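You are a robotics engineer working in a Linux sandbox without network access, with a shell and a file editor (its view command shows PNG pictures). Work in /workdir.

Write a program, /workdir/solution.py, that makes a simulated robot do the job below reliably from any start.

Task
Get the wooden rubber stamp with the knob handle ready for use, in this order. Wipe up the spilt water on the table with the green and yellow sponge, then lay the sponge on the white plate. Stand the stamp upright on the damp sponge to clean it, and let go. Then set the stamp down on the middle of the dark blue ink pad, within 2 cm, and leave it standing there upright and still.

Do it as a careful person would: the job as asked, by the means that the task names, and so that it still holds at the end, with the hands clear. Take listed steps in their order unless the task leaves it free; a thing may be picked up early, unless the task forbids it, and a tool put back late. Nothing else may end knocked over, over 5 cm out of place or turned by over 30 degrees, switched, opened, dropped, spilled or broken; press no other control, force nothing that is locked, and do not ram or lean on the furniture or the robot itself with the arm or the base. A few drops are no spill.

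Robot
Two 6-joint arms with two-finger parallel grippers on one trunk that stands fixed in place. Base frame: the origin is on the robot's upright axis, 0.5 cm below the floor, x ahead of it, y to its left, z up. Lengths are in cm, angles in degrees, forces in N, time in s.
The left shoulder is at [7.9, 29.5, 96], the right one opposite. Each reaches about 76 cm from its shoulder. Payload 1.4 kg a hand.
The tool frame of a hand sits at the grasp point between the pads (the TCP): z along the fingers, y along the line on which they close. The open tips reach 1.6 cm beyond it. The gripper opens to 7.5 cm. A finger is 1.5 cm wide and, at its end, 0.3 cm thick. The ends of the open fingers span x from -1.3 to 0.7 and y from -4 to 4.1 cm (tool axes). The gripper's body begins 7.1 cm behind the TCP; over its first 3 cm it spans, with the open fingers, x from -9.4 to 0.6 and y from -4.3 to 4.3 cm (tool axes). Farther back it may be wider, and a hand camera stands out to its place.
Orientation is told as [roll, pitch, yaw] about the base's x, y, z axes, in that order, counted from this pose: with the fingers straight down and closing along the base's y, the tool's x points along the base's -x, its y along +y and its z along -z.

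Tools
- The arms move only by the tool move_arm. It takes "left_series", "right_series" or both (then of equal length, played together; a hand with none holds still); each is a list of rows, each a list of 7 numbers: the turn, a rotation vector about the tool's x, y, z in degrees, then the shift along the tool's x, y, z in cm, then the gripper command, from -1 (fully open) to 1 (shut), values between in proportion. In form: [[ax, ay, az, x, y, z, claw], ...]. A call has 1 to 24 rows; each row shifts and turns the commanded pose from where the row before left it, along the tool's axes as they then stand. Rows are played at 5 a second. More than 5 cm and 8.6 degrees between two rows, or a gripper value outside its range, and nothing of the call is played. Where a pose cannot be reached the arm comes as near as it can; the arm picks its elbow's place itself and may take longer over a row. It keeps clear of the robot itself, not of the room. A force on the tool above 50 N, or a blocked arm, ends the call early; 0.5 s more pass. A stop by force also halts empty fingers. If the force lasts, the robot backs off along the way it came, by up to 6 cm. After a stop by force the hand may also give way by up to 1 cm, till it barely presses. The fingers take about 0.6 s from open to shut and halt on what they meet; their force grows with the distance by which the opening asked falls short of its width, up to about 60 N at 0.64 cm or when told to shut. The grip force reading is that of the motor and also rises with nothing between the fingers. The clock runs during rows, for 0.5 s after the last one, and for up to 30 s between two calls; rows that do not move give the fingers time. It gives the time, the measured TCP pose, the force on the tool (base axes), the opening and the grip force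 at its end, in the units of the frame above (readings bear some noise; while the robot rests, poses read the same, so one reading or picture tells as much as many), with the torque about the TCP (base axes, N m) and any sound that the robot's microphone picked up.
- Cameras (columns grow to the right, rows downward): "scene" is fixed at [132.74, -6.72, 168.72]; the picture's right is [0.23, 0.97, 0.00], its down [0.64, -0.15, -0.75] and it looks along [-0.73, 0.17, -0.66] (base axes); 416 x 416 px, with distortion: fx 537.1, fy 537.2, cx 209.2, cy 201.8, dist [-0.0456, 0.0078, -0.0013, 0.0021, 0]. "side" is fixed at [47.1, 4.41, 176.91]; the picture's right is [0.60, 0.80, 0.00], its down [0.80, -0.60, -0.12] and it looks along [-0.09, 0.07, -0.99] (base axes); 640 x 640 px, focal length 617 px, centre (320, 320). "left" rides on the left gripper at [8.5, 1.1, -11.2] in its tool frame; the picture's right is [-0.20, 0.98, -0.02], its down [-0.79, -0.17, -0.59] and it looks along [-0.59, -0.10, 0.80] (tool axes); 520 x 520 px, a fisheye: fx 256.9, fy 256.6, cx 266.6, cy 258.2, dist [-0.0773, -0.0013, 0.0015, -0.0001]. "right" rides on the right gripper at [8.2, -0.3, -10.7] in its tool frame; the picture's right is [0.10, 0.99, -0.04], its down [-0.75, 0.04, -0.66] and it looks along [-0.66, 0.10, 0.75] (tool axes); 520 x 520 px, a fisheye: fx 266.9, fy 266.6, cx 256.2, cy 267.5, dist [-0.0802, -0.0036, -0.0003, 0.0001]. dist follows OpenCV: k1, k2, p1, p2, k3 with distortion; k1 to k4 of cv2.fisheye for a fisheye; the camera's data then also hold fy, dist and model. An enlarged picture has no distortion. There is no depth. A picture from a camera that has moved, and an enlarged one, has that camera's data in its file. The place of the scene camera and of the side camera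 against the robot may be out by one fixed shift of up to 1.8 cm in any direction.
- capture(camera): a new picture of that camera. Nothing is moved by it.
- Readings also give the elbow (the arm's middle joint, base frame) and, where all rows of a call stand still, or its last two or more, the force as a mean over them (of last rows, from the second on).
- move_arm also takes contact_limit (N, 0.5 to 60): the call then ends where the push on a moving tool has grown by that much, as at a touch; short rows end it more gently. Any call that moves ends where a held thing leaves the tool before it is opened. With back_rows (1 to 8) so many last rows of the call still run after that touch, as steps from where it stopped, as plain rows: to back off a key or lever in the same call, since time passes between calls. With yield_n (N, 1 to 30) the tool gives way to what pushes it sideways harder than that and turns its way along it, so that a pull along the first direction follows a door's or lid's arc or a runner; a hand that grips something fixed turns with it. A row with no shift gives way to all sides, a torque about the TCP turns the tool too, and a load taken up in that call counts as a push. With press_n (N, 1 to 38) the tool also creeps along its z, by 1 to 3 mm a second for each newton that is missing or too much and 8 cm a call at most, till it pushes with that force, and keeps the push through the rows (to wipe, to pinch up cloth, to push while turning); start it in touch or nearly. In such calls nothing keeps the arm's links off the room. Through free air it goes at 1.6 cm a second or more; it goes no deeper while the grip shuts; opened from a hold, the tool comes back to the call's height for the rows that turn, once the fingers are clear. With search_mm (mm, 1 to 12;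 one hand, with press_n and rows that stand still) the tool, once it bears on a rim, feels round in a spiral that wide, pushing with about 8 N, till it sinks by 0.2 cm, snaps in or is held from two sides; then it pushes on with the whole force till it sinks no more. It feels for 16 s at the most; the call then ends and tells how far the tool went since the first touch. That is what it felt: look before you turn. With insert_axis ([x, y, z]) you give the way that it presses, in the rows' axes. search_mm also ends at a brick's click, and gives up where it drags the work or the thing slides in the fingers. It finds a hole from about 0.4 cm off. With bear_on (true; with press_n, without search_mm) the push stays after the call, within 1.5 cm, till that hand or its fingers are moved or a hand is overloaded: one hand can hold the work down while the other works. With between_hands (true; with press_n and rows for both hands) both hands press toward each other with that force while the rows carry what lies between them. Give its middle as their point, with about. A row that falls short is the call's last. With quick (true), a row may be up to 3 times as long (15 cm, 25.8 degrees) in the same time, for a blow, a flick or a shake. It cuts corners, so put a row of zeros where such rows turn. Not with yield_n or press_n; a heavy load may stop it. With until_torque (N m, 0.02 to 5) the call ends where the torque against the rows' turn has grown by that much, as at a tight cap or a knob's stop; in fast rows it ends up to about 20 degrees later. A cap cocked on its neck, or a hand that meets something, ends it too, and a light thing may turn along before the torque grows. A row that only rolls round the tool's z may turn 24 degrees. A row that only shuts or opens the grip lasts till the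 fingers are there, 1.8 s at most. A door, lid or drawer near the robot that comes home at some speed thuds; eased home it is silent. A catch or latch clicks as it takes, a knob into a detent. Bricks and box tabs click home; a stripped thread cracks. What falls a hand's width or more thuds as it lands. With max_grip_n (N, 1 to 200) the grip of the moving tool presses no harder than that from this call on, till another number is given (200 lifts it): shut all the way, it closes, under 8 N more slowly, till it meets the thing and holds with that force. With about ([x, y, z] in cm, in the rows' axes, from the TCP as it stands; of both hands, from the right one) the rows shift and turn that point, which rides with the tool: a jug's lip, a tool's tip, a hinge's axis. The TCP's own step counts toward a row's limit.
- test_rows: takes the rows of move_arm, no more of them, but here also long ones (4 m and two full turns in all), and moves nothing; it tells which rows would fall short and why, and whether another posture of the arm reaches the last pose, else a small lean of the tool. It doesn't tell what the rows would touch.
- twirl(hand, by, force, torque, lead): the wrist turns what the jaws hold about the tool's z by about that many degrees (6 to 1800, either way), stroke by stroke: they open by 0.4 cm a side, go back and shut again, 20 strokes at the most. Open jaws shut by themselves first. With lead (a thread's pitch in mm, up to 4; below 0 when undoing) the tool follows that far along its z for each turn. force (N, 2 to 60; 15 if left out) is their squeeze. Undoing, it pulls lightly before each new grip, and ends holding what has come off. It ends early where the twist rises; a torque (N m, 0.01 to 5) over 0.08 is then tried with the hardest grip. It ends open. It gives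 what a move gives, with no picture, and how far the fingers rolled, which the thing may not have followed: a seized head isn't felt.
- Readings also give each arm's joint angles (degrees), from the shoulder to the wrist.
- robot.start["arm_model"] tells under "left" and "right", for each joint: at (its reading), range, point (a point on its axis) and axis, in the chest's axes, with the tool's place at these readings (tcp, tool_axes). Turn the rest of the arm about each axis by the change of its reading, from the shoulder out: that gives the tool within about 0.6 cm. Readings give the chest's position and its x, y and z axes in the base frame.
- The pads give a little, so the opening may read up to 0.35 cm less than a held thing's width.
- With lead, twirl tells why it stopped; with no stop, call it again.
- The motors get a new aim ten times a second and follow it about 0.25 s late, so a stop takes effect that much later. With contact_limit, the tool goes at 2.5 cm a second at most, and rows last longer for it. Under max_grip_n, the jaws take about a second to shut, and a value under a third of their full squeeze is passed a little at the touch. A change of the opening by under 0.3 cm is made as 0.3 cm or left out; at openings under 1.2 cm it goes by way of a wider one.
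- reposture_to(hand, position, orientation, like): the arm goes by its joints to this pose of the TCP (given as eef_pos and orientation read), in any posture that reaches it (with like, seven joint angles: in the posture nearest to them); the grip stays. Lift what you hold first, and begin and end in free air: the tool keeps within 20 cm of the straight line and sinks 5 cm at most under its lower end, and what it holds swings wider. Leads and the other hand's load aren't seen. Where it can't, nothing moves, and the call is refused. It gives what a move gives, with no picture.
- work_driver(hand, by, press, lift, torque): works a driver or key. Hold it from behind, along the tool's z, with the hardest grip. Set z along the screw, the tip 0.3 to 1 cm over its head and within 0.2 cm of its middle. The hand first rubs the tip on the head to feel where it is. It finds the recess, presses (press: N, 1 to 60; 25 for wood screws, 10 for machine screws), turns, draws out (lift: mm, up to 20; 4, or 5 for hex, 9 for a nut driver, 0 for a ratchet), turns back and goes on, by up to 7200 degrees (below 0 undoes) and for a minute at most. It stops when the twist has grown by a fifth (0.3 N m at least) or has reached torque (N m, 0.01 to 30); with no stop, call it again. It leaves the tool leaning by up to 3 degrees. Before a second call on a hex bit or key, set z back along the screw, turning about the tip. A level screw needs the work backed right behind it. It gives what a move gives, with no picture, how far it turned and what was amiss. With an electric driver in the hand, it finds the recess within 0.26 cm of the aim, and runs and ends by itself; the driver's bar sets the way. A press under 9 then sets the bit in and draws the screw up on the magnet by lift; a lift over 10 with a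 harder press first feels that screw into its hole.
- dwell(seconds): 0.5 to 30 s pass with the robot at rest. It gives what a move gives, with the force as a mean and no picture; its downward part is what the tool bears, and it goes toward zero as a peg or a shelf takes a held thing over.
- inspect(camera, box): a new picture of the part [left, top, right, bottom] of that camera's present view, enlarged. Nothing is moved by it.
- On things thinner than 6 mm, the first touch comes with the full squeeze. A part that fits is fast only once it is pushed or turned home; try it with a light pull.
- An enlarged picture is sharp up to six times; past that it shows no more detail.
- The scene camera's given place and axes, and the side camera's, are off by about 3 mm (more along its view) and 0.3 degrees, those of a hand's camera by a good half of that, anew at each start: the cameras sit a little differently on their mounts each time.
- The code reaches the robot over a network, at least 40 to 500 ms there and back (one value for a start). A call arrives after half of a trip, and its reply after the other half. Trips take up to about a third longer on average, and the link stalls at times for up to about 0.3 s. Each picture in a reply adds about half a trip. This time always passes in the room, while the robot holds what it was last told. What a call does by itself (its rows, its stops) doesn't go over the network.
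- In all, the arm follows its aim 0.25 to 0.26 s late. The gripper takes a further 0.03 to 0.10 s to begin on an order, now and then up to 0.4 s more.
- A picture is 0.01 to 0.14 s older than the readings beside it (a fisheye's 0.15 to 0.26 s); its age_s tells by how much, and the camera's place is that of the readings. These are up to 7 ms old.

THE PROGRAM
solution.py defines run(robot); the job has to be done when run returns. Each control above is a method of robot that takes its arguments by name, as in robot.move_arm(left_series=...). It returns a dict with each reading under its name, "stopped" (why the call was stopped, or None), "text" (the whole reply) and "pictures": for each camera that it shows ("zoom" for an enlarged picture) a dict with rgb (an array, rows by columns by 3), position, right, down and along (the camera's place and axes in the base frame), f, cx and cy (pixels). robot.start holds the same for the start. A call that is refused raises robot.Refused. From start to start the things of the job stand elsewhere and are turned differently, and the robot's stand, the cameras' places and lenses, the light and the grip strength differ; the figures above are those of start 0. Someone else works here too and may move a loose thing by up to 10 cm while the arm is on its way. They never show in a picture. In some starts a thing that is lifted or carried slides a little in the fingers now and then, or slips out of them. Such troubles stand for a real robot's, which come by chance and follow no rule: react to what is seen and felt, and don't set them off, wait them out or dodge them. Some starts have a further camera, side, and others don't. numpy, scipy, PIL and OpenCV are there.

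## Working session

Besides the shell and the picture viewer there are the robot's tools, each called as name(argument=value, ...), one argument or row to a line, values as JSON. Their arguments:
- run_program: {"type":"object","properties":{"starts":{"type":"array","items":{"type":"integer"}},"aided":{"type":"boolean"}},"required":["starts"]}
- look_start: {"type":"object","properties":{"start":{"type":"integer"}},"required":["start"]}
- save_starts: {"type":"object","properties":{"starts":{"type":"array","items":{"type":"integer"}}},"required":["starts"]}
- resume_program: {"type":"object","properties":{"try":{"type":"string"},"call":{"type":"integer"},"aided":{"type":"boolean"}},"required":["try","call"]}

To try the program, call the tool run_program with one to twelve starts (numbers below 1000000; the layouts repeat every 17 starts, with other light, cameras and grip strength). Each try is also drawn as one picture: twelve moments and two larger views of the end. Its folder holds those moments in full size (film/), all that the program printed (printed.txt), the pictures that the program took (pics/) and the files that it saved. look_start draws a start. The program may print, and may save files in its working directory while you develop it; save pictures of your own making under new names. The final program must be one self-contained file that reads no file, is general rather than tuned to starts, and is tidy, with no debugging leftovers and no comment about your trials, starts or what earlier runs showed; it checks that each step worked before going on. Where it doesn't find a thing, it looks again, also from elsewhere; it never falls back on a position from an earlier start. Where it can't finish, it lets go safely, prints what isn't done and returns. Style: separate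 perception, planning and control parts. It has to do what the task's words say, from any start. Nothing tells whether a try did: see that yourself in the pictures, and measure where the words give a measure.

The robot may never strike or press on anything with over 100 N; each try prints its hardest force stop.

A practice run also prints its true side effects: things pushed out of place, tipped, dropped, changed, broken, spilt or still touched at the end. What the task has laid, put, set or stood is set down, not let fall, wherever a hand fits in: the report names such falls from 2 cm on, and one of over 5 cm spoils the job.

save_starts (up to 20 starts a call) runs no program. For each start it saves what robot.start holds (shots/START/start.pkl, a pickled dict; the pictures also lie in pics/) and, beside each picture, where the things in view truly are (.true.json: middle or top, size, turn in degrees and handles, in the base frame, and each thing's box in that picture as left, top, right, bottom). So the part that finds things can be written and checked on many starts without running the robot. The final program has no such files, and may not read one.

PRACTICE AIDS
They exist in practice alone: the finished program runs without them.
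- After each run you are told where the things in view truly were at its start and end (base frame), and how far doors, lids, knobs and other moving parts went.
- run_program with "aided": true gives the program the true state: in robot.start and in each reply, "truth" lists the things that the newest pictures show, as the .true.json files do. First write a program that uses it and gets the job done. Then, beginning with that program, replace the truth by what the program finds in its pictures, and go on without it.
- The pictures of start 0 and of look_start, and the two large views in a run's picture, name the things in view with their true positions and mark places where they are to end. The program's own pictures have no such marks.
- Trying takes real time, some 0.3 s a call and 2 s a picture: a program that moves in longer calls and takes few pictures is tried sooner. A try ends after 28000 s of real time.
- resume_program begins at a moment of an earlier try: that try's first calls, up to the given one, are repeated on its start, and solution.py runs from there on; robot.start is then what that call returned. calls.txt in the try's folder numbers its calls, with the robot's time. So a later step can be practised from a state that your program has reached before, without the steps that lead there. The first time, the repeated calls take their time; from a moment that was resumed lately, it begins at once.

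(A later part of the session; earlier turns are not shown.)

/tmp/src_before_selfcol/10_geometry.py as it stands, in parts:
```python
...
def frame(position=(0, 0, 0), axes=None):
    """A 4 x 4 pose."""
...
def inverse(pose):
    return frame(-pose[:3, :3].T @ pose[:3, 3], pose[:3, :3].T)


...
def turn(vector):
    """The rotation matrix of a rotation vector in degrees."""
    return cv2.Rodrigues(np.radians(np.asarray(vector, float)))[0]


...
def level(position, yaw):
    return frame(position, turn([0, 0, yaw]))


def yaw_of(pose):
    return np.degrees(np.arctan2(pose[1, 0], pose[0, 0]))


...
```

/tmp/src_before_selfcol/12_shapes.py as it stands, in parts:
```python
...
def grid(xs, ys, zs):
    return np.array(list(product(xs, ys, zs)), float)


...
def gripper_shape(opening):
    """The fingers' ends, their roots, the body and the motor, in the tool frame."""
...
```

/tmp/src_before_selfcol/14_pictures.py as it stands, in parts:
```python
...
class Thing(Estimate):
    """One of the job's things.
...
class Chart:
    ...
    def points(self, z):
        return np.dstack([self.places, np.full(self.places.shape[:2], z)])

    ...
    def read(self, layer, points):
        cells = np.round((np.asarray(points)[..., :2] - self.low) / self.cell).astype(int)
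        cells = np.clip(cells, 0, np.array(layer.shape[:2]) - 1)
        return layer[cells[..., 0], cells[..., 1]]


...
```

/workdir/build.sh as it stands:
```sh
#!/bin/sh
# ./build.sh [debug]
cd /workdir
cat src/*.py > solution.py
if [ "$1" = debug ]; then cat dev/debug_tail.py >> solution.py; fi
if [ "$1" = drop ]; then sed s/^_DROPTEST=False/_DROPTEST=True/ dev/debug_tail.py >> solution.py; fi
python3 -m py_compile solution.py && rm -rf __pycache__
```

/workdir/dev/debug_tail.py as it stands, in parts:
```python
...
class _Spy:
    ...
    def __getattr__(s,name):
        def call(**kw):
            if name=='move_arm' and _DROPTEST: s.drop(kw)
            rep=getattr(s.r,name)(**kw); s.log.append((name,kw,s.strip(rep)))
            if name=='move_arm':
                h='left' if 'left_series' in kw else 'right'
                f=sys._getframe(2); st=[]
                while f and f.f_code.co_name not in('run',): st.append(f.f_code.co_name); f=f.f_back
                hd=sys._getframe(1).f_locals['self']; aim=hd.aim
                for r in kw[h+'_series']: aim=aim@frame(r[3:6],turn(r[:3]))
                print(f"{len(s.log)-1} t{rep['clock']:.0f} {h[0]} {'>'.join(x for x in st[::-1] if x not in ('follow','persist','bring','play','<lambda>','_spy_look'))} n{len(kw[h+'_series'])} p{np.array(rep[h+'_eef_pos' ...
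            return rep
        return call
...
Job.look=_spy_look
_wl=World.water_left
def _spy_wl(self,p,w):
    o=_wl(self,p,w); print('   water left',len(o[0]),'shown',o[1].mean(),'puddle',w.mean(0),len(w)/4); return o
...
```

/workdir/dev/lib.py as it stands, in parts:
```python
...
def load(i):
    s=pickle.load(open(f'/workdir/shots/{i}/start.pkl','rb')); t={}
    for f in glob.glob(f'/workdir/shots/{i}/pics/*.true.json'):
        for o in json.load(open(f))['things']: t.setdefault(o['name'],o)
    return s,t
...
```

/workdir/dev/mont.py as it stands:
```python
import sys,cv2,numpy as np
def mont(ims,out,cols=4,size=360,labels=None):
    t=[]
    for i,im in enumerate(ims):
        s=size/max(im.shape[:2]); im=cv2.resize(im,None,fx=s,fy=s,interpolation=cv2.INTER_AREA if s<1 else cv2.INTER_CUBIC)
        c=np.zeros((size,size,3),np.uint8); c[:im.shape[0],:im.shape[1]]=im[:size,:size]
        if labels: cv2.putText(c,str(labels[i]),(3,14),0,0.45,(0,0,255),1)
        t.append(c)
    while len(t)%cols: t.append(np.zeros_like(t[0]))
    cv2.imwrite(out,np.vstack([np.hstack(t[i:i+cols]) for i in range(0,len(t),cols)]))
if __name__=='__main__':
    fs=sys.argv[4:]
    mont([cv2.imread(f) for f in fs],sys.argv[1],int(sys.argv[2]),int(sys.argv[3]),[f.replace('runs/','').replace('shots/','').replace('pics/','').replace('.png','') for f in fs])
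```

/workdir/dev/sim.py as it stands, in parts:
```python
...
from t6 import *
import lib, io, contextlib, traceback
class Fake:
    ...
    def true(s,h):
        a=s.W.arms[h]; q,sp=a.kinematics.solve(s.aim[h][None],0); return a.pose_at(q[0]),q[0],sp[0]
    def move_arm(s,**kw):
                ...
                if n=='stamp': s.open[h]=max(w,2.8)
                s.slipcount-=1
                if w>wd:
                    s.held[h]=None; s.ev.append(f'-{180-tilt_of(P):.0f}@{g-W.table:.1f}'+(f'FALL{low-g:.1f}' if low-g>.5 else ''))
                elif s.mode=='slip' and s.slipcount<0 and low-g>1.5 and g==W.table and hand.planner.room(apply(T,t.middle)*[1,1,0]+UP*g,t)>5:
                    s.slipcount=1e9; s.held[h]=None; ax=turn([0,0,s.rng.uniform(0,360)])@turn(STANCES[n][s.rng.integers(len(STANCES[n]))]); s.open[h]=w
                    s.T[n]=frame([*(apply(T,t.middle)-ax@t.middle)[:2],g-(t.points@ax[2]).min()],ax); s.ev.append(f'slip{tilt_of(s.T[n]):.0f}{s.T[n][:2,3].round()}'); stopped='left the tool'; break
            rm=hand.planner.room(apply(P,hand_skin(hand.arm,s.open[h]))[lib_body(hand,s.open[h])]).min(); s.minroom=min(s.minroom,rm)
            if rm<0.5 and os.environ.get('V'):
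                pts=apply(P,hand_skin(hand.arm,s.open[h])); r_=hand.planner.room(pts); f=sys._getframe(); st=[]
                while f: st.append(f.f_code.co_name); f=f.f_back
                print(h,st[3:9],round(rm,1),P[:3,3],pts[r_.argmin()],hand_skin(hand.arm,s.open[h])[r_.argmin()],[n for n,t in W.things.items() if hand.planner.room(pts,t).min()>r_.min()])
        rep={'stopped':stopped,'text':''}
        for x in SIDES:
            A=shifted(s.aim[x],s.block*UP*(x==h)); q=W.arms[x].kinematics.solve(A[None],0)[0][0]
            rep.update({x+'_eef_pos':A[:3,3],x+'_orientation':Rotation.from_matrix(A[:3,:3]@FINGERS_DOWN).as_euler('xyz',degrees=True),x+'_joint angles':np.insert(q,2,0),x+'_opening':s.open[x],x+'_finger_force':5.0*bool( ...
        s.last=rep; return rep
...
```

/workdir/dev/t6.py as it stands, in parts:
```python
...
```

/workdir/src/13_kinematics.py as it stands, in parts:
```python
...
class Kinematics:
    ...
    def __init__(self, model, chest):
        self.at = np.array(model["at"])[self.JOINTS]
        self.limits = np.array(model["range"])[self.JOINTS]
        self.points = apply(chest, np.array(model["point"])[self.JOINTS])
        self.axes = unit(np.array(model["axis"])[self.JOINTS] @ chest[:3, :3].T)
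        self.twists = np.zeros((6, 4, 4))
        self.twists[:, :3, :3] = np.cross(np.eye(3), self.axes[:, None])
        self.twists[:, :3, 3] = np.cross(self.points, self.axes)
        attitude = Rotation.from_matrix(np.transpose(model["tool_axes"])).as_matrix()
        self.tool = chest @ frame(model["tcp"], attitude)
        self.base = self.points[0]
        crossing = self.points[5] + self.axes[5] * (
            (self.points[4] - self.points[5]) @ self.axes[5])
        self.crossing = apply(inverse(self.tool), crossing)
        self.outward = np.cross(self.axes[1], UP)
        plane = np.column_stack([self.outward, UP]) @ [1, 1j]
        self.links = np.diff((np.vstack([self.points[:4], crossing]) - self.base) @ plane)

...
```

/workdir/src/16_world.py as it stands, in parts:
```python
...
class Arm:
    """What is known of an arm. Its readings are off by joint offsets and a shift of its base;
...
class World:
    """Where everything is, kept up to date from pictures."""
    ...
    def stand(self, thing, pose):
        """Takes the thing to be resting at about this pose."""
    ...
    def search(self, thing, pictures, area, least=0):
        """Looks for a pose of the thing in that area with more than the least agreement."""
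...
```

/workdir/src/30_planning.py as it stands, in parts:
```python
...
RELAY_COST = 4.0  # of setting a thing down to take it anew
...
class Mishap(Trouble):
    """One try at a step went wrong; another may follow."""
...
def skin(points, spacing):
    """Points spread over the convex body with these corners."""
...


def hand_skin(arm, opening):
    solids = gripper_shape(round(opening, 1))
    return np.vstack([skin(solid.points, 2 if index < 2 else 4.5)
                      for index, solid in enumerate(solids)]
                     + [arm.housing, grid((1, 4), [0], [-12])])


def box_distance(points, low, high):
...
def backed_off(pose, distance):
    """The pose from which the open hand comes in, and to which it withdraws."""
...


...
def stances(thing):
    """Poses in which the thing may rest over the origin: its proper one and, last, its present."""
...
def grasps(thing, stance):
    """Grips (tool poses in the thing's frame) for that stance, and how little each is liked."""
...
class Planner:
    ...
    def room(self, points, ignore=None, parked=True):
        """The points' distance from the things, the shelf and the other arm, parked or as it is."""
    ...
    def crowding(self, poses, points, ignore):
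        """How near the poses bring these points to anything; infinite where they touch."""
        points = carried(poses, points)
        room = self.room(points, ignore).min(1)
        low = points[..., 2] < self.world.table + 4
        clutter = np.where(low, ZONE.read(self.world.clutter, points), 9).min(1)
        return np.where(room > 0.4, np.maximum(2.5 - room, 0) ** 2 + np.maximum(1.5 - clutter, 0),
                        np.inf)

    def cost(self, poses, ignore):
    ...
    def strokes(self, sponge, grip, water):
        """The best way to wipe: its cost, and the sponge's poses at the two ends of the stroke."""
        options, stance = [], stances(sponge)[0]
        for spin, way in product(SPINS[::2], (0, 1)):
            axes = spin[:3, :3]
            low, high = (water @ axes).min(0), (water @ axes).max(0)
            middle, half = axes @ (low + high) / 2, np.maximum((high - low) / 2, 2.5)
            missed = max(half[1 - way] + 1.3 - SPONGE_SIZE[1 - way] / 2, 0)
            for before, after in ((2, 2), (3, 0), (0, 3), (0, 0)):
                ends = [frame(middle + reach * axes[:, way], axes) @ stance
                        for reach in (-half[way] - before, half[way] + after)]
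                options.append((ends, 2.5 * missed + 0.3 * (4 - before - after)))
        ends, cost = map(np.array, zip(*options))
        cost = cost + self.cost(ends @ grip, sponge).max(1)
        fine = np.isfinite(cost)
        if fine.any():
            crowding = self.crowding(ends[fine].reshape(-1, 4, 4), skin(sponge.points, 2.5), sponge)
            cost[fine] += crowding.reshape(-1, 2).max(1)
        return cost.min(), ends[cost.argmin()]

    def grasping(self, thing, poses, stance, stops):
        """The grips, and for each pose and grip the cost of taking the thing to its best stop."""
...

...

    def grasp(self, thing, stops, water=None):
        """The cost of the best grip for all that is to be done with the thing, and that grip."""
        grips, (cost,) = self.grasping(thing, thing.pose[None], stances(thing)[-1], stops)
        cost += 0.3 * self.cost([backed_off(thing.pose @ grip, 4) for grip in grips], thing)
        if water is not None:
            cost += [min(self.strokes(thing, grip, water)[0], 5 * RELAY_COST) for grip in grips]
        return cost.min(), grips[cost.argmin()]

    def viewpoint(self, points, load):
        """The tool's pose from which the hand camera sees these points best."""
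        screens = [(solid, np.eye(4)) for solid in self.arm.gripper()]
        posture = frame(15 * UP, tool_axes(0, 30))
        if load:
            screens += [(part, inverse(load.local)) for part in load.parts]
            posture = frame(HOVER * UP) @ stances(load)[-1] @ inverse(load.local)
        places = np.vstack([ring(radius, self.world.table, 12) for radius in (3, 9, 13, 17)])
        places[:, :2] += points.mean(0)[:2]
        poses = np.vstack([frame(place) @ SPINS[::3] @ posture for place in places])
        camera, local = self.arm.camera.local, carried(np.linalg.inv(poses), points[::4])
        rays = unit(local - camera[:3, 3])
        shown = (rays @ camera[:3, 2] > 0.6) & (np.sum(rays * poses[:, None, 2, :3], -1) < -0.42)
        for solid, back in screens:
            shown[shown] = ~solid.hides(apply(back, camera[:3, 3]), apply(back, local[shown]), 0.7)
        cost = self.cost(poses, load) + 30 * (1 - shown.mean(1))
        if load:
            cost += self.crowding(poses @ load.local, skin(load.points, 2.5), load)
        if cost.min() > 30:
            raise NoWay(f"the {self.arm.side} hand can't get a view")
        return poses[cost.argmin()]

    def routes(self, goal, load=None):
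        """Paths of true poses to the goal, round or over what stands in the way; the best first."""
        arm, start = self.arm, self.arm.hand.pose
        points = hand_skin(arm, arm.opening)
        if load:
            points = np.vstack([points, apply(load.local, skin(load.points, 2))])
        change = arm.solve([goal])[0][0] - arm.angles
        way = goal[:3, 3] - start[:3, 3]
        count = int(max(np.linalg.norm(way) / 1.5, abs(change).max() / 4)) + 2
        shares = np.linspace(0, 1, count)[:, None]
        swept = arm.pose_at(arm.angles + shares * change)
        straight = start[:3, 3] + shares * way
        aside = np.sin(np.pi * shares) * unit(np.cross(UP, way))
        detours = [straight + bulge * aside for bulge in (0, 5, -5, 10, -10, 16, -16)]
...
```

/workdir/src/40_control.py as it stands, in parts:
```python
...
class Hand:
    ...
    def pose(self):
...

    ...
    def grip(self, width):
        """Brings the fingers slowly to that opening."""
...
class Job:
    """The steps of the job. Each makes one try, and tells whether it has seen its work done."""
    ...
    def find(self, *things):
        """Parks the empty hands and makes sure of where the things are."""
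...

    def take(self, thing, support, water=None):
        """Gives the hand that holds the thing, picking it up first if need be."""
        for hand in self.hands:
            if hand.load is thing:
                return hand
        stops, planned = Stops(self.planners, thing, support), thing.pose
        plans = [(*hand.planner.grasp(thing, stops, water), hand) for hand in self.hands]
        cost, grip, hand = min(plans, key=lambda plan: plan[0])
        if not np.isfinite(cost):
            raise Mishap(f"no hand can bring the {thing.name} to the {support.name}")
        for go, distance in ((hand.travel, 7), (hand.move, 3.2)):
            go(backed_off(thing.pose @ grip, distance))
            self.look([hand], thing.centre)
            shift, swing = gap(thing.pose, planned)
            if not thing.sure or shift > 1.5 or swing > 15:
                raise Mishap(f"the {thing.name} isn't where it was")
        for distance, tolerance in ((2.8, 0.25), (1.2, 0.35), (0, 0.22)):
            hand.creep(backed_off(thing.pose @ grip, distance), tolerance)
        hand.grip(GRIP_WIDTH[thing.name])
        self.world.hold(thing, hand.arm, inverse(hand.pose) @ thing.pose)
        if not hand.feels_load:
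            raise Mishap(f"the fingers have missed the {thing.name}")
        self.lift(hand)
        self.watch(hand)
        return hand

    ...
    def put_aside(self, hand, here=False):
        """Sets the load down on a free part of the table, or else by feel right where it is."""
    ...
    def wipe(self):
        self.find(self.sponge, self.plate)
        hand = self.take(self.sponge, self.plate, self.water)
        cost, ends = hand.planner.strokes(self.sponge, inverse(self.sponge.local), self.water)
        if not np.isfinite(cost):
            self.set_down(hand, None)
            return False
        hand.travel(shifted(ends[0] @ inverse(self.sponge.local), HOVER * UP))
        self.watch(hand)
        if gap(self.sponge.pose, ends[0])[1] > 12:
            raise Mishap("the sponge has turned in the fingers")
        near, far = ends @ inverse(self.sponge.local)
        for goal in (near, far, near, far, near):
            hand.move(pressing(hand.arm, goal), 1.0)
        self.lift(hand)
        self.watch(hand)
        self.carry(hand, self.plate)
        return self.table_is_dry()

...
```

```bash
cd /workdir && cat > dev/ed.py <<'E'
def sub(f,a,b,n=1):
    import glob
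    f=glob.glob(f'/workdir/src/*{f}*')[0] if '/' not in f else f
    s=open(f).read(); assert s.count(a)>=1,(f,a); assert n==0 or s.count(a)==n,(f,a,s.count(a)); open(f,'w').write(s.replace(a,b))
E
cd dev && python3 - <<'E'
from ed import sub
sub('planning','''def hand_skin(arm, opening):
    solids = gripper_shape(round(opening, 1))
    return np.vstack([skin(solid.points, 2 if index < 2 else 4.5)
                      for index, solid in enumerate(solids)]
                     + [arm.housing, grid((1, 4), [0], [-12])])
''','''def hand_skin(arm, opening):
    """Points spread over the hand, whose fingers' roots count as one block."""
    one, other, *roots, body, motor = (solid.points for solid in gripper_shape(round(opening, 1)))
    block = skin(np.vstack(roots), 2.5)
    return np.vstack([skin(one, 2), skin(other, 2), block[block[:, 2] > -5.5], *roots,
                      skin(body, 4.5), skin(motor, 4.5), arm.housing, grid((1, 4), [0], [-12])])
''')
sub('planning','''                ends = [frame(middle + reach * axes[:, way], axes) @ stance
                        for reach in (-half[way] - before, half[way] + after)]
                options.append((ends, 2.5 * missed + 0.3 * (4 - before - after)))
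        ends, cost = map(np.array, zip(*options))
        cost = cost + self.cost(ends @ grip, sponge).max(1)
        fine = np.isfinite(cost)
        if fine.any():
            crowding = self.crowding(ends[fine].reshape(-1, 4, 4), skin(sponge.points, 2.5), sponge)
            cost[fine] += crowding.reshape(-1, 2).max(1)
        return cost.min(), ends[cost.argmin()]
''','''                stroke = [frame(middle + reach * axes[:, way], axes) @ stance
                          for reach in (-half[way] - before, 0, half[way] + after)]
                options.append((stroke, 2.5 * missed + 0.3 * (4 - before - after)))
        poses, cost = map(np.array, zip(*options))
        cost = cost + self.cost(poses @ grip, sponge).max(1)
        fine = np.isfinite(cost)
        if fine.any():
            crowding = self.crowding(np.vstack(poses[fine]), skin(sponge.points, 2.5), sponge)
            cost[fine] += crowding.reshape(-1, 3).max(1)
        return cost.min(), poses[cost.argmin(), ::2]
''')
sub('kinematics','''        self.limits = np.array(model["range"])[self.JOINTS]
''','''        self.limits = np.array(model["range"])[self.JOINTS]
        self.limits[0] = (-82, 82)  # farther round, the forearm would meet the trunk
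''')
sub('../dev/sim.py',"import lib, io","import os, lib, io")
sub('../dev/sim.py',"print(h,st[3:9],","print(h,st[5:8],")
E
python3 - <<'E'
import sys; sys.path.insert(0,'/workdir/dev')
from lib import *
s=load(0)[0]; a=Arm('left',s); p=hand_skin(a,7.5); print(len(p))
from scipy.spatial import cKDTree
g=grid(np.arange(-6,0.6,.2),np.arange(-5.75,5.75,.2),[-3.5]); print(cKDTree(p).query(g)[0].max())
for n in ('sponge','stamp'):
    t=Thing(n); print(n,len(skin(t.points,2.5)),cKDTree(skin(t.points,2.5)).query(skin(t.points,.3))[0].max(),cKDTree(skin(t.points,2)).query(skin(t.points,.3))[0].max())
E
(python3 sim.py plain 0 > /tmp/s0.txt &  python3 sim.py plain 0 24 41 32 49 66 83 500001 500002 500003 900004 900005 900006 900007 > /tmp/s1.txt; wait); cat /tmp/s0.txt /tmp/s1.txt
```

```text
144
2.0155644370746417
sponge 32 3.3198182079760157 2.2142168131825
stamp 20 2.806243040080456 2.420743687382041
0 l+spo45 -45@0.6 l+sta50 -50@3.8 l+sta50 -50@1.4 | room 1.2 spare 4 top 5 calls 59 cpu 9 | ok
1 r+spo28 -28@0.6 r+sta55 -55@3.8 l+sta65 -65@1.4 | room 1.0 spare 5 top 5 calls 63 cpu 10 | ok
2 r+spo28 -28@0.6 l+sta20 -20@0.0 r+sta30 -30@3.8 l+sta65 -65@1.4 | room 0.7 spare 4 top 5 calls 76 cpu 12 | ok
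3 r+spo28 -28@0.6 l+sta60 -60@3.8 l+sta60 -60@1.4 | room 1.3 spare 12 top 5 calls 63 cpu 10 | ok
4 l+spo0 -0@0.0 r+spo28 -28@0.6 l+sta20 -20@0.0 r+sta30 -30@3.8 r+sta60 -60@1.4 | room 0.7 spare 9 top 5 calls 91 cpu 13 | ok
5 r+spo28 -28@0.6 l+sta60 -60@3.8 l+sta60 -60@1.4 | room 1.2 spare 9 top 5 calls 62 cpu 10 | ok
6 l+spo0 -0@0.0 r+spo10 -10@0.6 r+sta50 -50@3.8 r+sta45 -45@1.4 | room 1.2 spare 7 top 5 calls 76 cpu 11 | ok
7 l+spo0 -0@0.0 r+spo10 -10@0.6 r+sta10 -10@3.8 l+sta50 -50@1.4 | room 0.3 spare 5 top 5 calls 77 cpu 12 | ok
8 l+spo0 -0@0.0 r+spo10 -10@0.6 l+sta45 -45@3.8 r+sta45 -45@1.4 | room 1.1 spare 11 top 5 calls 75 cpu 11 | ok
9 r+spo28 -28@0.6 r+sta60 -60@3.8 r+sta65 -65@1.4 | room 1.3 spare 3 top 5 calls 63 cpu 10 | ok
10 r+spo35 -35@0.6 r+sta38 -38@3.8 l+sta55 -55@1.4 | room 1.1 spare 4 top 5 calls 62 cpu 9 | ok
11 l+spo0 -0@0.0 r+spo20 -20@0.6 r+sta38 -38@3.8 r+sta38 -38@1.4 | room 1.1 spare 3 top 5 calls 75 cpu 11 | ok
12 r+spo28 -28@0.6 l+sta55 -55@3.8 l+sta55 -55@1.4 | room 1.3 spare 6 top 5 calls 63 cpu 10 | ok
13 r+spo40 -40@0.6 r+sta60 -60@3.8 r+sta50 -50@1.4 | room 1.2 spare 5 top 5 calls 61 cpu 9 | ok
14 r+spo35 -35@0.6 r+sta38 -38@3.8 l+sta55 -55@1.4 | room 1.0 spare 8 top 5 calls 60 cpu 9 | ok
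15 l+spo28 -28@0.0 r+spo12 -12@0.6 r+sta55 -55@0.0 r+sta10 -10@3.8 r+sta10 -10@1.4 | room 1.0 spare 9 top 5 calls 90 cpu 12 | ok
16 r+spo28 -28@0.6 l+sta38 -38@3.8 l+sta45 -45@1.4 | room 0.8 spare 9 top 5 calls 59 cpu 9 | ok
24 l+spo0 -0@0.0 r+spo10 -10@0.6 r+sta10 -10@3.8 l+sta50 -50@1.4 | room 0.4 spare 3 top 5 calls 77 cpu 12 | ok
41 l+spo0 -0@0.0 r+spo10 -10@0.6 r+sta20 -20@3.8 l+sta50 -50@1.4 | room 0.5 spare 6 top 5 calls 77 cpu 12 | ok
32 l+spo28 -28@0.0 r+spo12 -12@0.6 r+sta55 -55@0.0 r+sta10 -10@3.8 r+sta10 -10@1.4 | room 1.0 spare 8 top 5 calls 90 cpu 13 | ok
49 l+spo28 -28@0.0 l+spo0 -0@0.6 r+sta55 -55@0.0 r+sta10 -10@3.8 r+sta10 -10@1.4 | room 1.0 spare 6 top 6 calls 90 cpu 13 | ok
66 l+spo28 -28@0.0 r+spo12 -12@0.6 r+sta55 -55@0.0 r+sta10 -10@3.8 r+sta10 -10@1.4 | room 1.0 spare 9 top 5 calls 90 cpu 13 | ok
83 l+spo28 -28@0.0 l+spo0 -0@0.6 r+sta55 -55@0.0 r+sta10 -10@3.8 r+sta10 -10@1.4 | room 1.0 spare 6 top 5 calls 90 cpu 13 | ok
500001 r+spo28 -28@0.6 r+sta38 -38@3.8 l+sta55 -55@1.4 | room 1.0 spare 4 top 5 calls 60 cpu 9 | ok
500002 l+spo28 -28@0.0 r+spo12 -12@0.6 r+sta55 -55@0.0 l+sta10 -10@3.8 r+sta10 -10@1.4 | room 1.0 spare 6 top 5 calls 90 cpu 12 | ok
500003 r+spo28 -28@0.6 l+sta45 -45@3.8 l+sta45 -45@1.4 | room 1.1 spare 3 top 5 calls 59 cpu 9 | ok
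900004 l+spo0 -0@0.0 r+spo10 -10@0.6 r+sta20 -20@3.8 l+sta50 -50@1.4 | room 0.4 spare 1 top 5 calls 77 cpu 12 | ok
900005 r+spo20 -20@0.6 l+sta45 -45@3.8 l+sta45 -45@1.4 | room 1.2 spare 5 top 5 calls 59 cpu 9 | ok
900006 r+spo28 -28@0.6 r+sta60 -60@3.8 r+sta65 -65@1.4 | room 1.3 spare 2 top 5 calls 63 cpu 10 | ok
900007 r+spo35 -35@0.6 r+sta38 -38@3.8 l+sta55 -55@1.4 | room 1.1 spare 8 top 5 calls 62 cpu 10 | ok
```

```bash
cd /workdir/dev && python3 - <<'E'
from ed import sub
sub('planning','''        return np.where(room > 0.4, np.maximum(2.5 - room, 0) ** 2 + np.maximum(1.5 - clutter, 0),
                        np.inf)
''','''        cost = np.interp(room, (0.4, 0.9, 1.5, 2.5), (12, 3, 1, 0), left=np.inf)
        return cost + np.maximum(1.5 - clutter, 0)
''')
sub('planning','skin(sponge.points, 2.5)','skin(sponge.points, 2)')
sub('planning','skin(load.points, 2.5)','skin(load.points, 2)')
sub('../dev/sim.py','if rm<0.5 and','if rm<0.8 and')
E
V=1 python3 sim.py plain 0 7 24 2 16| tr ';' '\n' | cut -c1-200
```

```text
7 r+spo10 -10@0.0 l+spo12 -12@0.0 r+spo10 -10@0.6 r+sta10 -10@3.8 l+sta50 -50@1.4 | room 1.0 spare 7 top 10 calls 92 cpu 14 | ok
24 l+spo0 -0@0.0 r+spo10 -10@0.6 r+sta10 -10@3.8 l+sta50 -50@1.4 | room 1.0 spare 0 top 5 calls 77 cpu 12 | ok
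2 r+spo28 -28@0.6 l+sta20 -20@0.0 r+sta30 -30@3.8 l+sta65 -65@1.4 | room 0.7 spare 4 top 5 calls 76 cpu 12 | left ['move', 'let_go', 'set_down'] 0.7 [37.68  1.4  81.37] [36.54  2.75 84.45] [ 0.6  0.  
 right ['take', 'bring', '<lambda>'] 0.7 [37.71  0.74 81.47] [35.97 -0.72 84.2 ] [ 0.6  0.  -3.5] ['stamp']
 right ['<lambda>', 'persist', 'run'] 0.7 [37.71  0.74 81.47] [35.97 -0.72 84.2 ] [ 0.6  0.  -3.5] ['stamp']
 right ['<lambda>', 'persist', 'run'] 0.7 [37.71  0.74 81.47] [36.32  2.84 79.78] [0.6 2.5 1.6] ['stamp']
 right ['move', 'let_go', 'set_down'] 0.7 [ 57.87 -19.33  85.09] [ 55.63 -19.72  87.82] [ 0.6  0.  -3.5] ['stamp']
 ok
16 r+spo28 -28@0.6 l+sta38 -38@3.8 l+sta45 -45@1.4 | room 0.8 spare 9 top 5 calls 59 cpu 9 | ok
```

View /workdir/runs/013_start126/film.png

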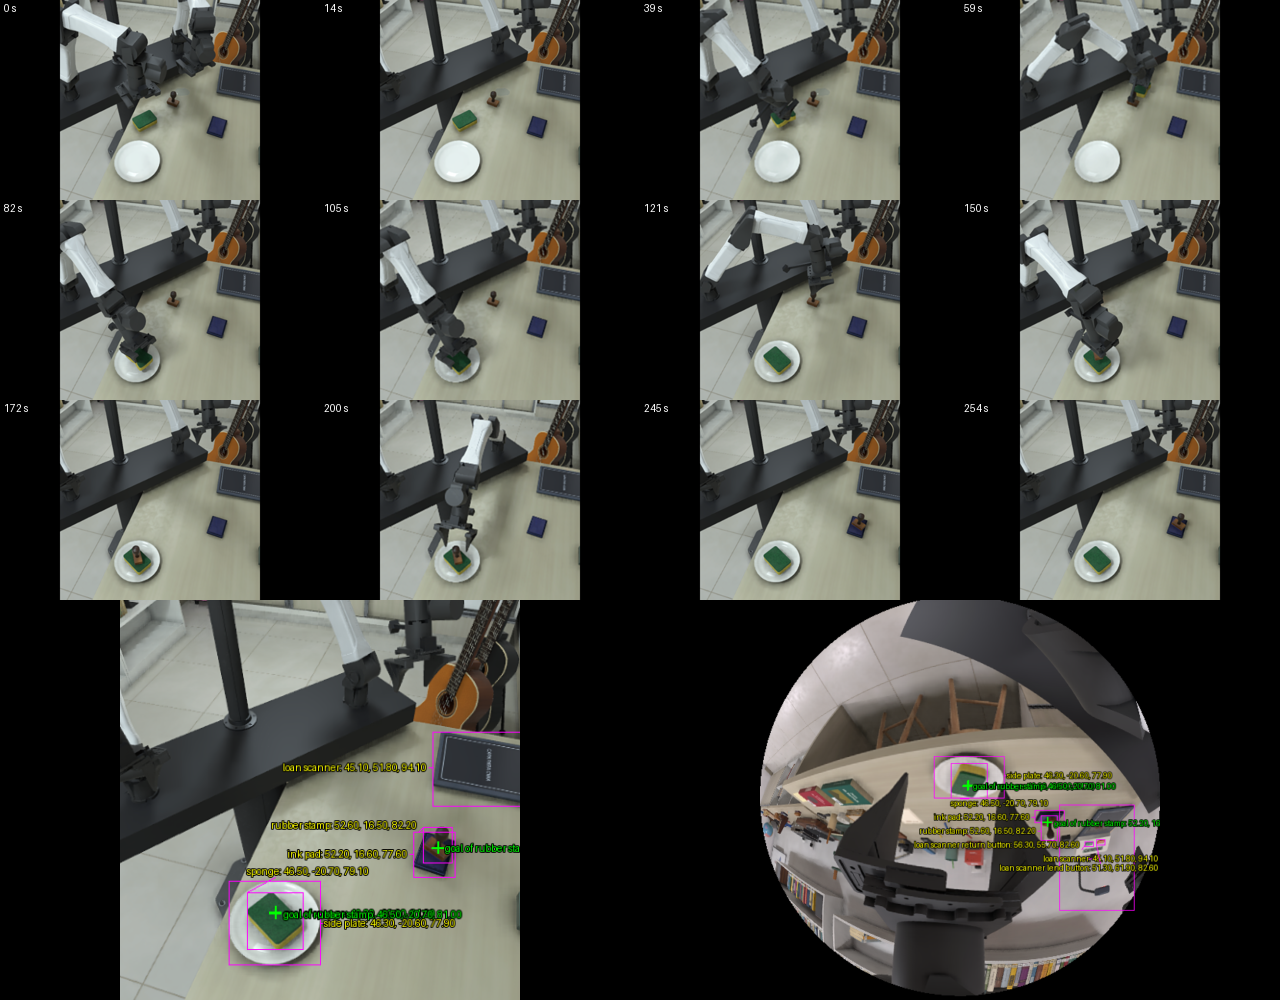

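```bash
cd /workdir && cat > dev/scan.py <<'E'
import re,glob,sys,numpy as np
for f in sorted(glob.glob(f'/workdir/runs/{sys.argv[1]}*/debug.txt')):
    last={}; ev=[]; cpu=0; T=open(f).read()
    for l in T.splitlines():
        m=re.match(r'\s+look (\d+): (.*) cpu ([\d.]+)',l)
        if 'water left' in l: w=l.split(); ev.append(f'W{w[2]}/{float(w[4]):.2f}')
        if l.startswith('DROPTEST'): ev.append('DROP')
        if '>grip' in l and 'take>' in l and (not ev or ev[-1]!='+'+l.split()[2]): ev.append('+'+l.split()[2])
        if 'let_go>grip' in l and ev[-1]!='-': ev.append('-')
        if not m: continue
        cpu+=float(m[3])
        for p in m[2].split(' | '):
            n=p[:3]; held='*' in p
            if 'UNSEEN' in p or '???' in p: ev.append(f'{n}{"*"*held}?{m[1]}')
            v=re.search(r'\[(.*?)\] z(\S+) tilt (\d+)',p)
            if v:
                x=np.array(v[1].split(),float)
                if n in last and not held and np.linalg.norm(x-last[n])>1: ev.append(f'{n}MOVED{np.linalg.norm(x-last[n]):.1f}@{m[1]}')
                if int(v[3])>7: ev.append(f'{n}{"*"*held}tilt{v[3]}@{m[1]}')
                last[n]=x
    print(f.split('/')[3],T[7],f'lookcpu {cpu:.0f} stops {T.count("left the tool")}',' '.join(ev))
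E
python3 dev/scan.py 013; python3 dev/scan.py 010
```

```text
013_start107 1 lookcpu 12 stops 0 +r W0/1.00 - +l - +l -
013_start110 0 lookcpu 17 stops 3 +r W0/1.00 - +l - +r -
013_start112 1 lookcpu 13 stops 1 +r W0/1.00 - +r - +l -
013_start114 0 lookcpu 18 stops 0 +r W0/1.00 - +l - +l -
013_start116 1 lookcpu 12 stops 0 +r W0/1.00 - +r - +l -
013_start126 0 lookcpu 17 stops 0 +r W0/1.00 - +r - +l -
013_start128 1 lookcpu 13 stops 0 +r W23/1.00 W0/1.00 - +r - +r -
013_start134 0 lookcpu 54 stops 0 +l W0/1.00 - +r -
013_start137 1 lookcpu 16 stops 1 +r W0/1.00 - +r - +r - +l -
013_start140 0 lookcpu 25 stops 2 +l W0/1.00 - +r - +l - +r - +r -
013_start145 1 lookcpu 12 stops 3 +r W0/1.00 - +r - +r -
013_start151 0 lookcpu 17 stops 1 +l W0/1.00 - +r - +r -
010_start100 1 lookcpu 14 stops 1 +l spo*?51 W0/1.00 spo*?55 spo*?64 - +r pla?106 - +r -
010_start101 0 lookcpu 16 stops 2 +r W0/1.00 - +l - +l -
010_start102 1 lookcpu 16 stops 0 +l W5/1.00 - +l - +l - +l sta*tilt9@173 -
010_start103 1 lookcpu 14 stops 2 +r W0/1.00 - +r - +r - +l -
010_start104 0 lookcpu 20 stops 2 +r W0/1.00 - +l - +r - +l -
010_start105 1 lookcpu 14 stops 1 +r W0/1.00 - +l - +l -
010_start106 0 lookcpu 26 stops 0 +l W0/1.00 - +r - +l - +l - +r - +r -
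010_start108 0 lookcpu 21 stops 3 +l W0/1.00 - +r spo*?115 - +r - +r -
010_start109 0 lookcpu 21 stops 3 +r W0/1.00 - +r - +l padMOVED1.1@209 -
010_start111 0 lookcpu 17 stops 2 +r spo*?45 W0/1.00 spo*?77 spo*tilt107@88 spo*?93 spo*tilt105@93 spo*?97 spo*tilt105@97 spo*?101 spo*tilt105@101 spo*?105 spo*tilt105@105 spo*?109 spo*tilt105@109 spo*?113 spo*tilt105@113 spo*?117 spo*tilt105@117 spo*?121 spo*tilt105@121 spo*?125 spo*tilt105@125 -
010_start113 1 lookcpu 16 stops 3 +l W0/1.00 - +r - +r - +r -
010_start115 0 lookcpu 17 stops 1 +r W0/1.00 - +r - +r -
```

```bash
cd /workdir/dev && python3 - <<'E'
from ed import sub
sub('planning','''    def grasp(self, thing, stops, water=None):
        """The cost of the best grip for all that is to be done with the thing, and that grip."""
        grips, (cost,) = self.grasping(thing, thing.pose[None], stances(thing)[-1], stops)
        cost += 0.3 * self.cost([backed_off(thing.pose @ grip, 4) for grip in grips], thing)
        if water is not None:
            cost += [min(self.strokes(thing, grip, water)[0], 5 * RELAY_COST) for grip in grips]
        return cost.min(), grips[cost.argmin()]
''','''    def grasp(self, thing, stops, work):
        """The cost of the best grip, with that of the work to be done with each, and that grip."""
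        grips, (cost,) = self.grasping(thing, thing.pose[None], stances(thing)[-1], stops)
        cost += work + 0.3 * self.cost([backed_off(thing.pose @ grip, 4) for grip in grips], thing)
        return cost.min(), grips[cost.argmin()]
''')
sub('control','''    def take(self, thing, support, water=None):
        """Gives the hand that holds the thing, picking it up first if need be."""
''','''    def take(self, thing, support, work=(0, 0)):
        """Gives the hand that holds the thing, picking it up first if need be.

        work tells, for each hand and grip, the cost of what is to be done on the way.
        """
''')
sub('control','''        plans = [(*hand.planner.grasp(thing, stops, water), hand) for hand in self.hands]
''','''        plans = [(*hand.planner.grasp(thing, stops, costs), hand)
                 for hand, costs in zip(self.hands, work)]
''')
sub('control','''        hand = self.take(self.sponge, self.plate, self.water)
        cost, ends = hand.planner.strokes(self.sponge, inverse(self.sponge.local), self.water)
''','''        grips, _ = grasps(self.sponge, stances(self.sponge)[0])
        work = np.array([[planner.strokes(self.sponge, grip, self.water)[0] for grip in grips]
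                         for planner in self.planners])
        if not np.isfinite(work.min()):
            raise Mishap("no hand can get the sponge to the water")
        hand = self.take(self.sponge, self.plate, np.minimum(work, work.min() + 3 * RELAY_COST))
        cost, ends = hand.planner.strokes(self.sponge, inverse(self.sponge.local), self.water)
''')
sub('../dev/debug_tail.py','''_wl=World.water_left
''','''def _fool(job,t,p):
    # belief error standing in for someone moving the thing while the arm is on its way
    if not _DROPTEST or t is None or t.parent: return
    if not hasattr(job,'_rng'): job._rng=np.random.default_rng(int(job.robot.r.start['pictures']['scene']['rgb'].sum())+1); job._done=set()
    if t.name in job._done: return
    job._done.add(t.name); W=job.world
    if job._rng.random()>p: return
    rad=np.linalg.norm(t.points[:,:2],axis=1).max()
    for _ in range(200):
        d=turn([0,0,job._rng.uniform(0,360)])@[job._rng.uniform(2,10),0,0]; c=t.place+d
        if job.planners[0].room(c,t)>rad+2 and min(np.linalg.norm((c-a.kinematics.base)[:2]) for a in W.arms.values())<62 and c[0]>27:
            W.stand(t,level(c,yaw_of(t.pose)+job._rng.uniform(-30,30))); print('DROPTEST move',t.name,d); return
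_take=Job.take; _sd=Job.set_down
def _spy_take(self,thing,*a): _fool(self,thing,.7); return _take(self,thing,*a)
def _spy_sd(self,hand,support): _fool(self,support,.7); return _sd(self,hand,support)
Job.take=_spy_take; Job.set_down=_spy_sd
_wl=World.water_left
''')
sub('../dev/debug_tail.py',"if 'sound' in k or 'hear' in k or 'short' in k])\n","if 'sound' in k or 'hear' in k or 'reach' in k or 'leant' in k])\n            if name=='test_rows' and 'short' in rep['text']: print('Trying TEST',rep['text'])\n")
E
(python3 sim.py move 1 > /tmp/s0.txt &  python3 sim.py slip 1 > /tmp/s1.txt; wait); cat /tmp/s0.txt /tmp/s1.txt | cut -c1-330; cd ..; ./build.sh drop
```

```text
0 move plate[60. -1.] move pad[57. 20.] move sponge[ 47. -10.] move stamp[44.  2.] r+spo40 -40@0.6 l+sta45 -45@3.8 l+sta45 -45@1.4 | room 1.3 spare 2 top 6 calls 60 cpu 9 | ok
1 move plate[ 63. -19.] move pad[70. 18.] move sponge[37.  9.] move stamp[47. 30.] r+spo35 -35@0.6 l+sta10 -10@0.0 r+sta38 -38@3.8 r+sta38 -38@0.0 l+sta50 -50@1.4 | room 0.9 spare 9 top 5 calls 92 cpu 14 | ok
2 move plate[ 53. -12.] move pad[65. 16.] move sponge[36.  9.] move stamp[47. 27.] r+spo28 -28@0.6 l+sta45 -45@3.8 l+sta45 -45@1.4 | room 1.0 spare 6 top 5 calls 60 cpu 10 | ok
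3 move plate[57. -6.] move pad[68. 18.] move sponge[43.  5.] move stamp[40. 26.] r+spo28 -28@0.6 l+sta45 -45@3.8 l+sta45 -45@1.4 | room 1.2 spare 7 top 5 calls 60 cpu 9 | ok
4 move plate[55. -9.] move pad[71. -1.] move sponge[39. 14.] move stamp[60. 24.] l+spo45 -45@0.6 l+sta45 -45@3.8 r+sta55 -55@1.4 | room 0.8 spare 3 top 5 calls 60 cpu 9 | ok
5 move plate[ 64. -17.] move pad[51. 11.] move sponge[38.  2.] move stamp[47. 26.] r+spo45 -45@0.6 l+sta10 -10@0.0 r+sta45 -45@3.8 r+sta45 -45@1.4 | room 1.0 spare 7 top 5 calls 75 cpu 11 | ok
6 move plate[ 56. -24.] move pad[67. -6.] move sponge[40.  6.] move stamp[49. 12.] l+spo0 -0@0.0 r+spo20 -20@0.6 r+sta38 -38@3.8 r+sta50 -50@1.4 | room 1.1 spare 7 top 5 calls 75 cpu 10 | ok
7 move plate[ 49. -28.] move pad[54. 25.] move sponge[ 37. -12.] move stamp[31. 17.] | room 9.0 spare 9 top 0 calls 2 cpu 7 | no hand can get the sponge to the water; STOPPED: NO HAND CAN GET THE SPONGE TO THE WATER. 
8 move plate[ 56. -16.] move pad[63.  6.] move sponge[27.  4.] move stamp[52. 31.] l+spo0 -0@0.0 r+spo20 -20@0.6 l+sta60 -60@3.8 r+sta60 -60@1.4 | room 1.2 spare 10 top 5 calls 77 cpu 11 | ok
9 move plate[ 55. -15.] move pad[61. 19.] move sponge[38. -3.] move stamp[41. 24.] r+spo28 -28@0.6 r+sta50 -50@3.8 l+sta60 -60@1.4 | room 1.2 spare 10 top 5 calls 63 cpu 10 | ok
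10 move plate[ 58. -20.] move pad[57.  9.] move sponge[31.  4.] move stamp[37. 14.] r+spo35 -35@0.6 r+sta30 -30@3.8 r+sta50 -50@1.4 | room 0.9 spare 4 top 5 calls 60 cpu 10 | ok
11 move plate[ 49. -22.] move pad[57. 11.] move sponge[26.  3.] move stamp[40. 14.] l+spo12 -12@0.0 r+spo10 -10@0.6 r+sta30 -30@3.8 r+sta55 -55@1.4 | room 1.0 spare 9 top 5 calls 75 cpu 12 | ok
12 move plate[ 59. -20.] move pad[61. 23.] move sponge[23. -0.] move stamp[49. 35.] r+spo12 -12@0.0 l+spo0 -0@0.0 r+spo28 -28@0.6 l+sta10 -10@0.0 r+sta30 -30@3.8 r+sta30 -30@0.0 l+sta30 -30@1.4 | room 0.7 spare 4 top 5 calls 122 cpu 18 | ok
13 move plate[74. -6.] move pad[50. 11.] move sponge[31. -1.] move stamp[47. 20.] | room 9.0 spare 5 top 0 calls 2 cpu 12 | no hand can bring the sponge to the plate; STOPPED: NO HAND CAN BRING THE SPONGE TO THE PLATE. 
14 move plate[ 60. -17.] move pad[55. 25.] move sponge[38. -8.] move stamp[42.  3.] r+spo35 -35@0.6 r+sta38 -38@3.8 r+sta38 -38@0.0 l+sta20 -20@1.4 | room 0.8 spare 7 top 5 calls 75 cpu 12 | ok
15 move plate[28. -2.] move pad[ 52. -11.] move sponge[53.  3.] move stamp[67. -2.] l+spo28 -28@0.6 r+sta55 -55@3.8 r+sta20 -20@1.4 | room 0.8 spare 8 top 5 calls 60 cpu 9 | ok
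16 move plate[44. -8.] move pad[56. 13.] move sponge[27.  9.] move stamp[43. 21.] l+spo20 -20@0.6 l+sta30 -30@3.8 l+sta30 -30@1.4 | room 0.7 spare 5 top 5 calls 59 cpu 10 | ok
0 l+spo45 -45@0.6 l+sta50 slip100[47.  6.] l+sta10 -10@0.0 r+sta30 -70@3.8 l+sta50 -50@1.4 | room 1.2 spare 4 top 5 calls 87 cpu 15 | the stamp has slipped; ok
1 r+spo28 -28@0.6 r+sta55 slip90[42. 23.] l+sta15 -75@3.8 l+sta65 -65@1.4 | room 1.2 spare 5 top 5 calls 75 cpu 13 | the stamp has slipped; ok
2 r+spo28 slip180[36. 16.] l+spo0 -0@0.0 r+spo20 -20@0.6 l+sta20 -20@0.0 r+sta30 -30@3.8 l+sta65 -65@1.4 | room 0.7 spare 4 top 5 calls 108 cpu 16 | the sponge has slipped; ok
3 r+spo28 slip0[27. 19.] r+spo28 -28@0.6 l+sta60 -60@3.8 l+sta60 -60@1.4 | room 1.3 spare 10 top 5 calls 80 cpu 13 | the sponge has slipped; ok
4 l+spo0 slip0[44. 17.] r+spo35 -35@0.6 l+sta20 -20@0.0 r+sta30 -30@3.8 r+sta60 -60@1.4 | room 0.7 spare 9 top 5 calls 87 cpu 13 | the sponge has slipped; ok
5 r+spo28 slip180[33. 18.] l+spo0 -0@0.0 r+spo28 -28@0.6 l+sta60 -60@3.8 l+sta60 -60@1.4 | room 1.2 spare 8 top 5 calls 94 cpu 14 | the sponge has slipped; ok
6 l+spo0 slip180[25. 10.] l+spo0 -0@0.0 r+spo10 -10@0.6 r+sta50 -50@3.8 r+sta45 -45@1.4 | room 1.2 spare 7 top 5 calls 93 cpu 14 | the sponge has slipped; ok
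7 l+spo0 slip180[43. 10.] l+spo12 -12@0.0 r+spo10 -10@0.6 r+sta10 -10@3.8 l+sta50 -50@1.4 | room 1.0 spare 6 top 10 calls 88 cpu 14 | the sponge has slipped; ok
8 l+spo0 slip180[30. 23.] l+spo0 -0@0.0 r+spo10 -10@0.6 l+sta45 -45@3.8 r+sta45 -45@1.4 | room 1.1 spare 11 top 5 calls 92 cpu 14 | the sponge has slipped; ok
9 r+spo28 slip0[36. 12.] r+spo28 -28@0.6 r+sta60 -60@3.8 r+sta65 -65@1.4 | room 1.3 spare 3 top 5 calls 73 cpu 12 | the sponge has slipped; ok
10 r+spo40 slip0[25. 18.] l+spo12 -12@0.0 r+spo10 -10@0.6 r+sta38 -38@3.8 l+sta55 -55@1.4 | room 1.1 spare 4 top 5 calls 94 cpu 14 | the sponge has slipped; ok
11 l+spo0 slip0[22. 22.] l+spo12 -12@0.0 r+spo20 -20@0.6 r+sta38 -38@3.8 r+sta38 -38@1.4 | room 1.1 spare 3 top 5 calls 92 cpu 14 | the sponge has slipped; ok
12 r+spo28 slip0[33. 19.] r+spo40 -40@0.6 l+sta55 -55@3.8 l+sta55 -55@1.4 | room 1.3 spare 6 top 5 calls 80 cpu 13 | the sponge has slipped; ok
13 r+spo40 -40@0.6 r+sta60 -60@3.8 r+sta50 -50@1.4 | room 1.2 spare 5 top 5 calls 61 cpu 9 | ok
14 r+spo35 slip180[24. 15.] l+spo12 -12@0.0 r+spo20 -20@0.6 r+sta38 -38@3.8 l+sta55 -55@1.4 | room 1.0 spare 8 top 5 calls 92 cpu 13 | the sponge has slipped; ok
15 l+spo28 slip0[60. 27.] l+spo28 -28@0.0 r+spo12 -12@0.6 r+sta55 -55@0.0 r+sta10 -10@3.8 r+sta10 -10@1.4 | room 1.0 spare 9 top 5 calls 107 cpu 14 | the sponge has slipped; ok
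16 r+spo28 slip0[36. 16.] l+spo35 -35@0.6 l+sta38 -38@3.8 l+sta45 -45@1.4 | room 0.8 spare 9 top 5 calls 76 cpu 12 | the sponge has slipped; ok
```

```bash
cd /workdir/dev && python3 - <<'E'
from ed import sub
sub('control','''        if not np.isfinite(work.min()):
            raise Mishap("no hand can get the sponge to the water")
''','''        if not np.isfinite(work.min()):
            self.make_room()
            return False
''')
sub('control','''    def table_is_dry(self):
''','''    def make_room(self):
        """Sets the stamp aside, if it is what keeps the sponge from the water."""
        if np.linalg.norm(self.stamp.place - self.water.mean(0)) > 20:
            raise Mishap("no hand can get the sponge to the water")
        for hand in self.hands:
            if hand.load:
                self.put_aside(hand)
        self.find(self.stamp)
        self.put_aside(self.take(self.stamp, None))

    def table_is_dry(self):
''')
sub('control','''            raise Mishap(f"no hand can bring the {thing.name} to the {support.name}")
''','''            raise Mishap(f"no hand can take the {thing.name} to its place")
''')
sub('control','''        for hand in self.hands:
            if hand.load:
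                self.put_aside(hand)
        self.find(self.stamp)
''','''        self.find(self.stamp)
''')
sub('control','''            if hand.load is thing:
                return hand
''','''            if hand.load is thing:
                return hand
            if hand.load:
                self.put_aside(hand)
''')
E
python3 sim.py move 1 7; cd ..; ./build.sh drop
```

```text
7 move plate[ 49. -28.] move pad[54. 25.] move sponge[ 37. -12.] move stamp[31. 17.] l+sta10 -10@0.0 r+spo28 -28@0.6 r+sta10 -10@3.8 r+sta20 -20@0.0 l+sta10 -10@1.4 | room 0.8 spare 1 top 5 calls 91 cpu 13 | ok
```

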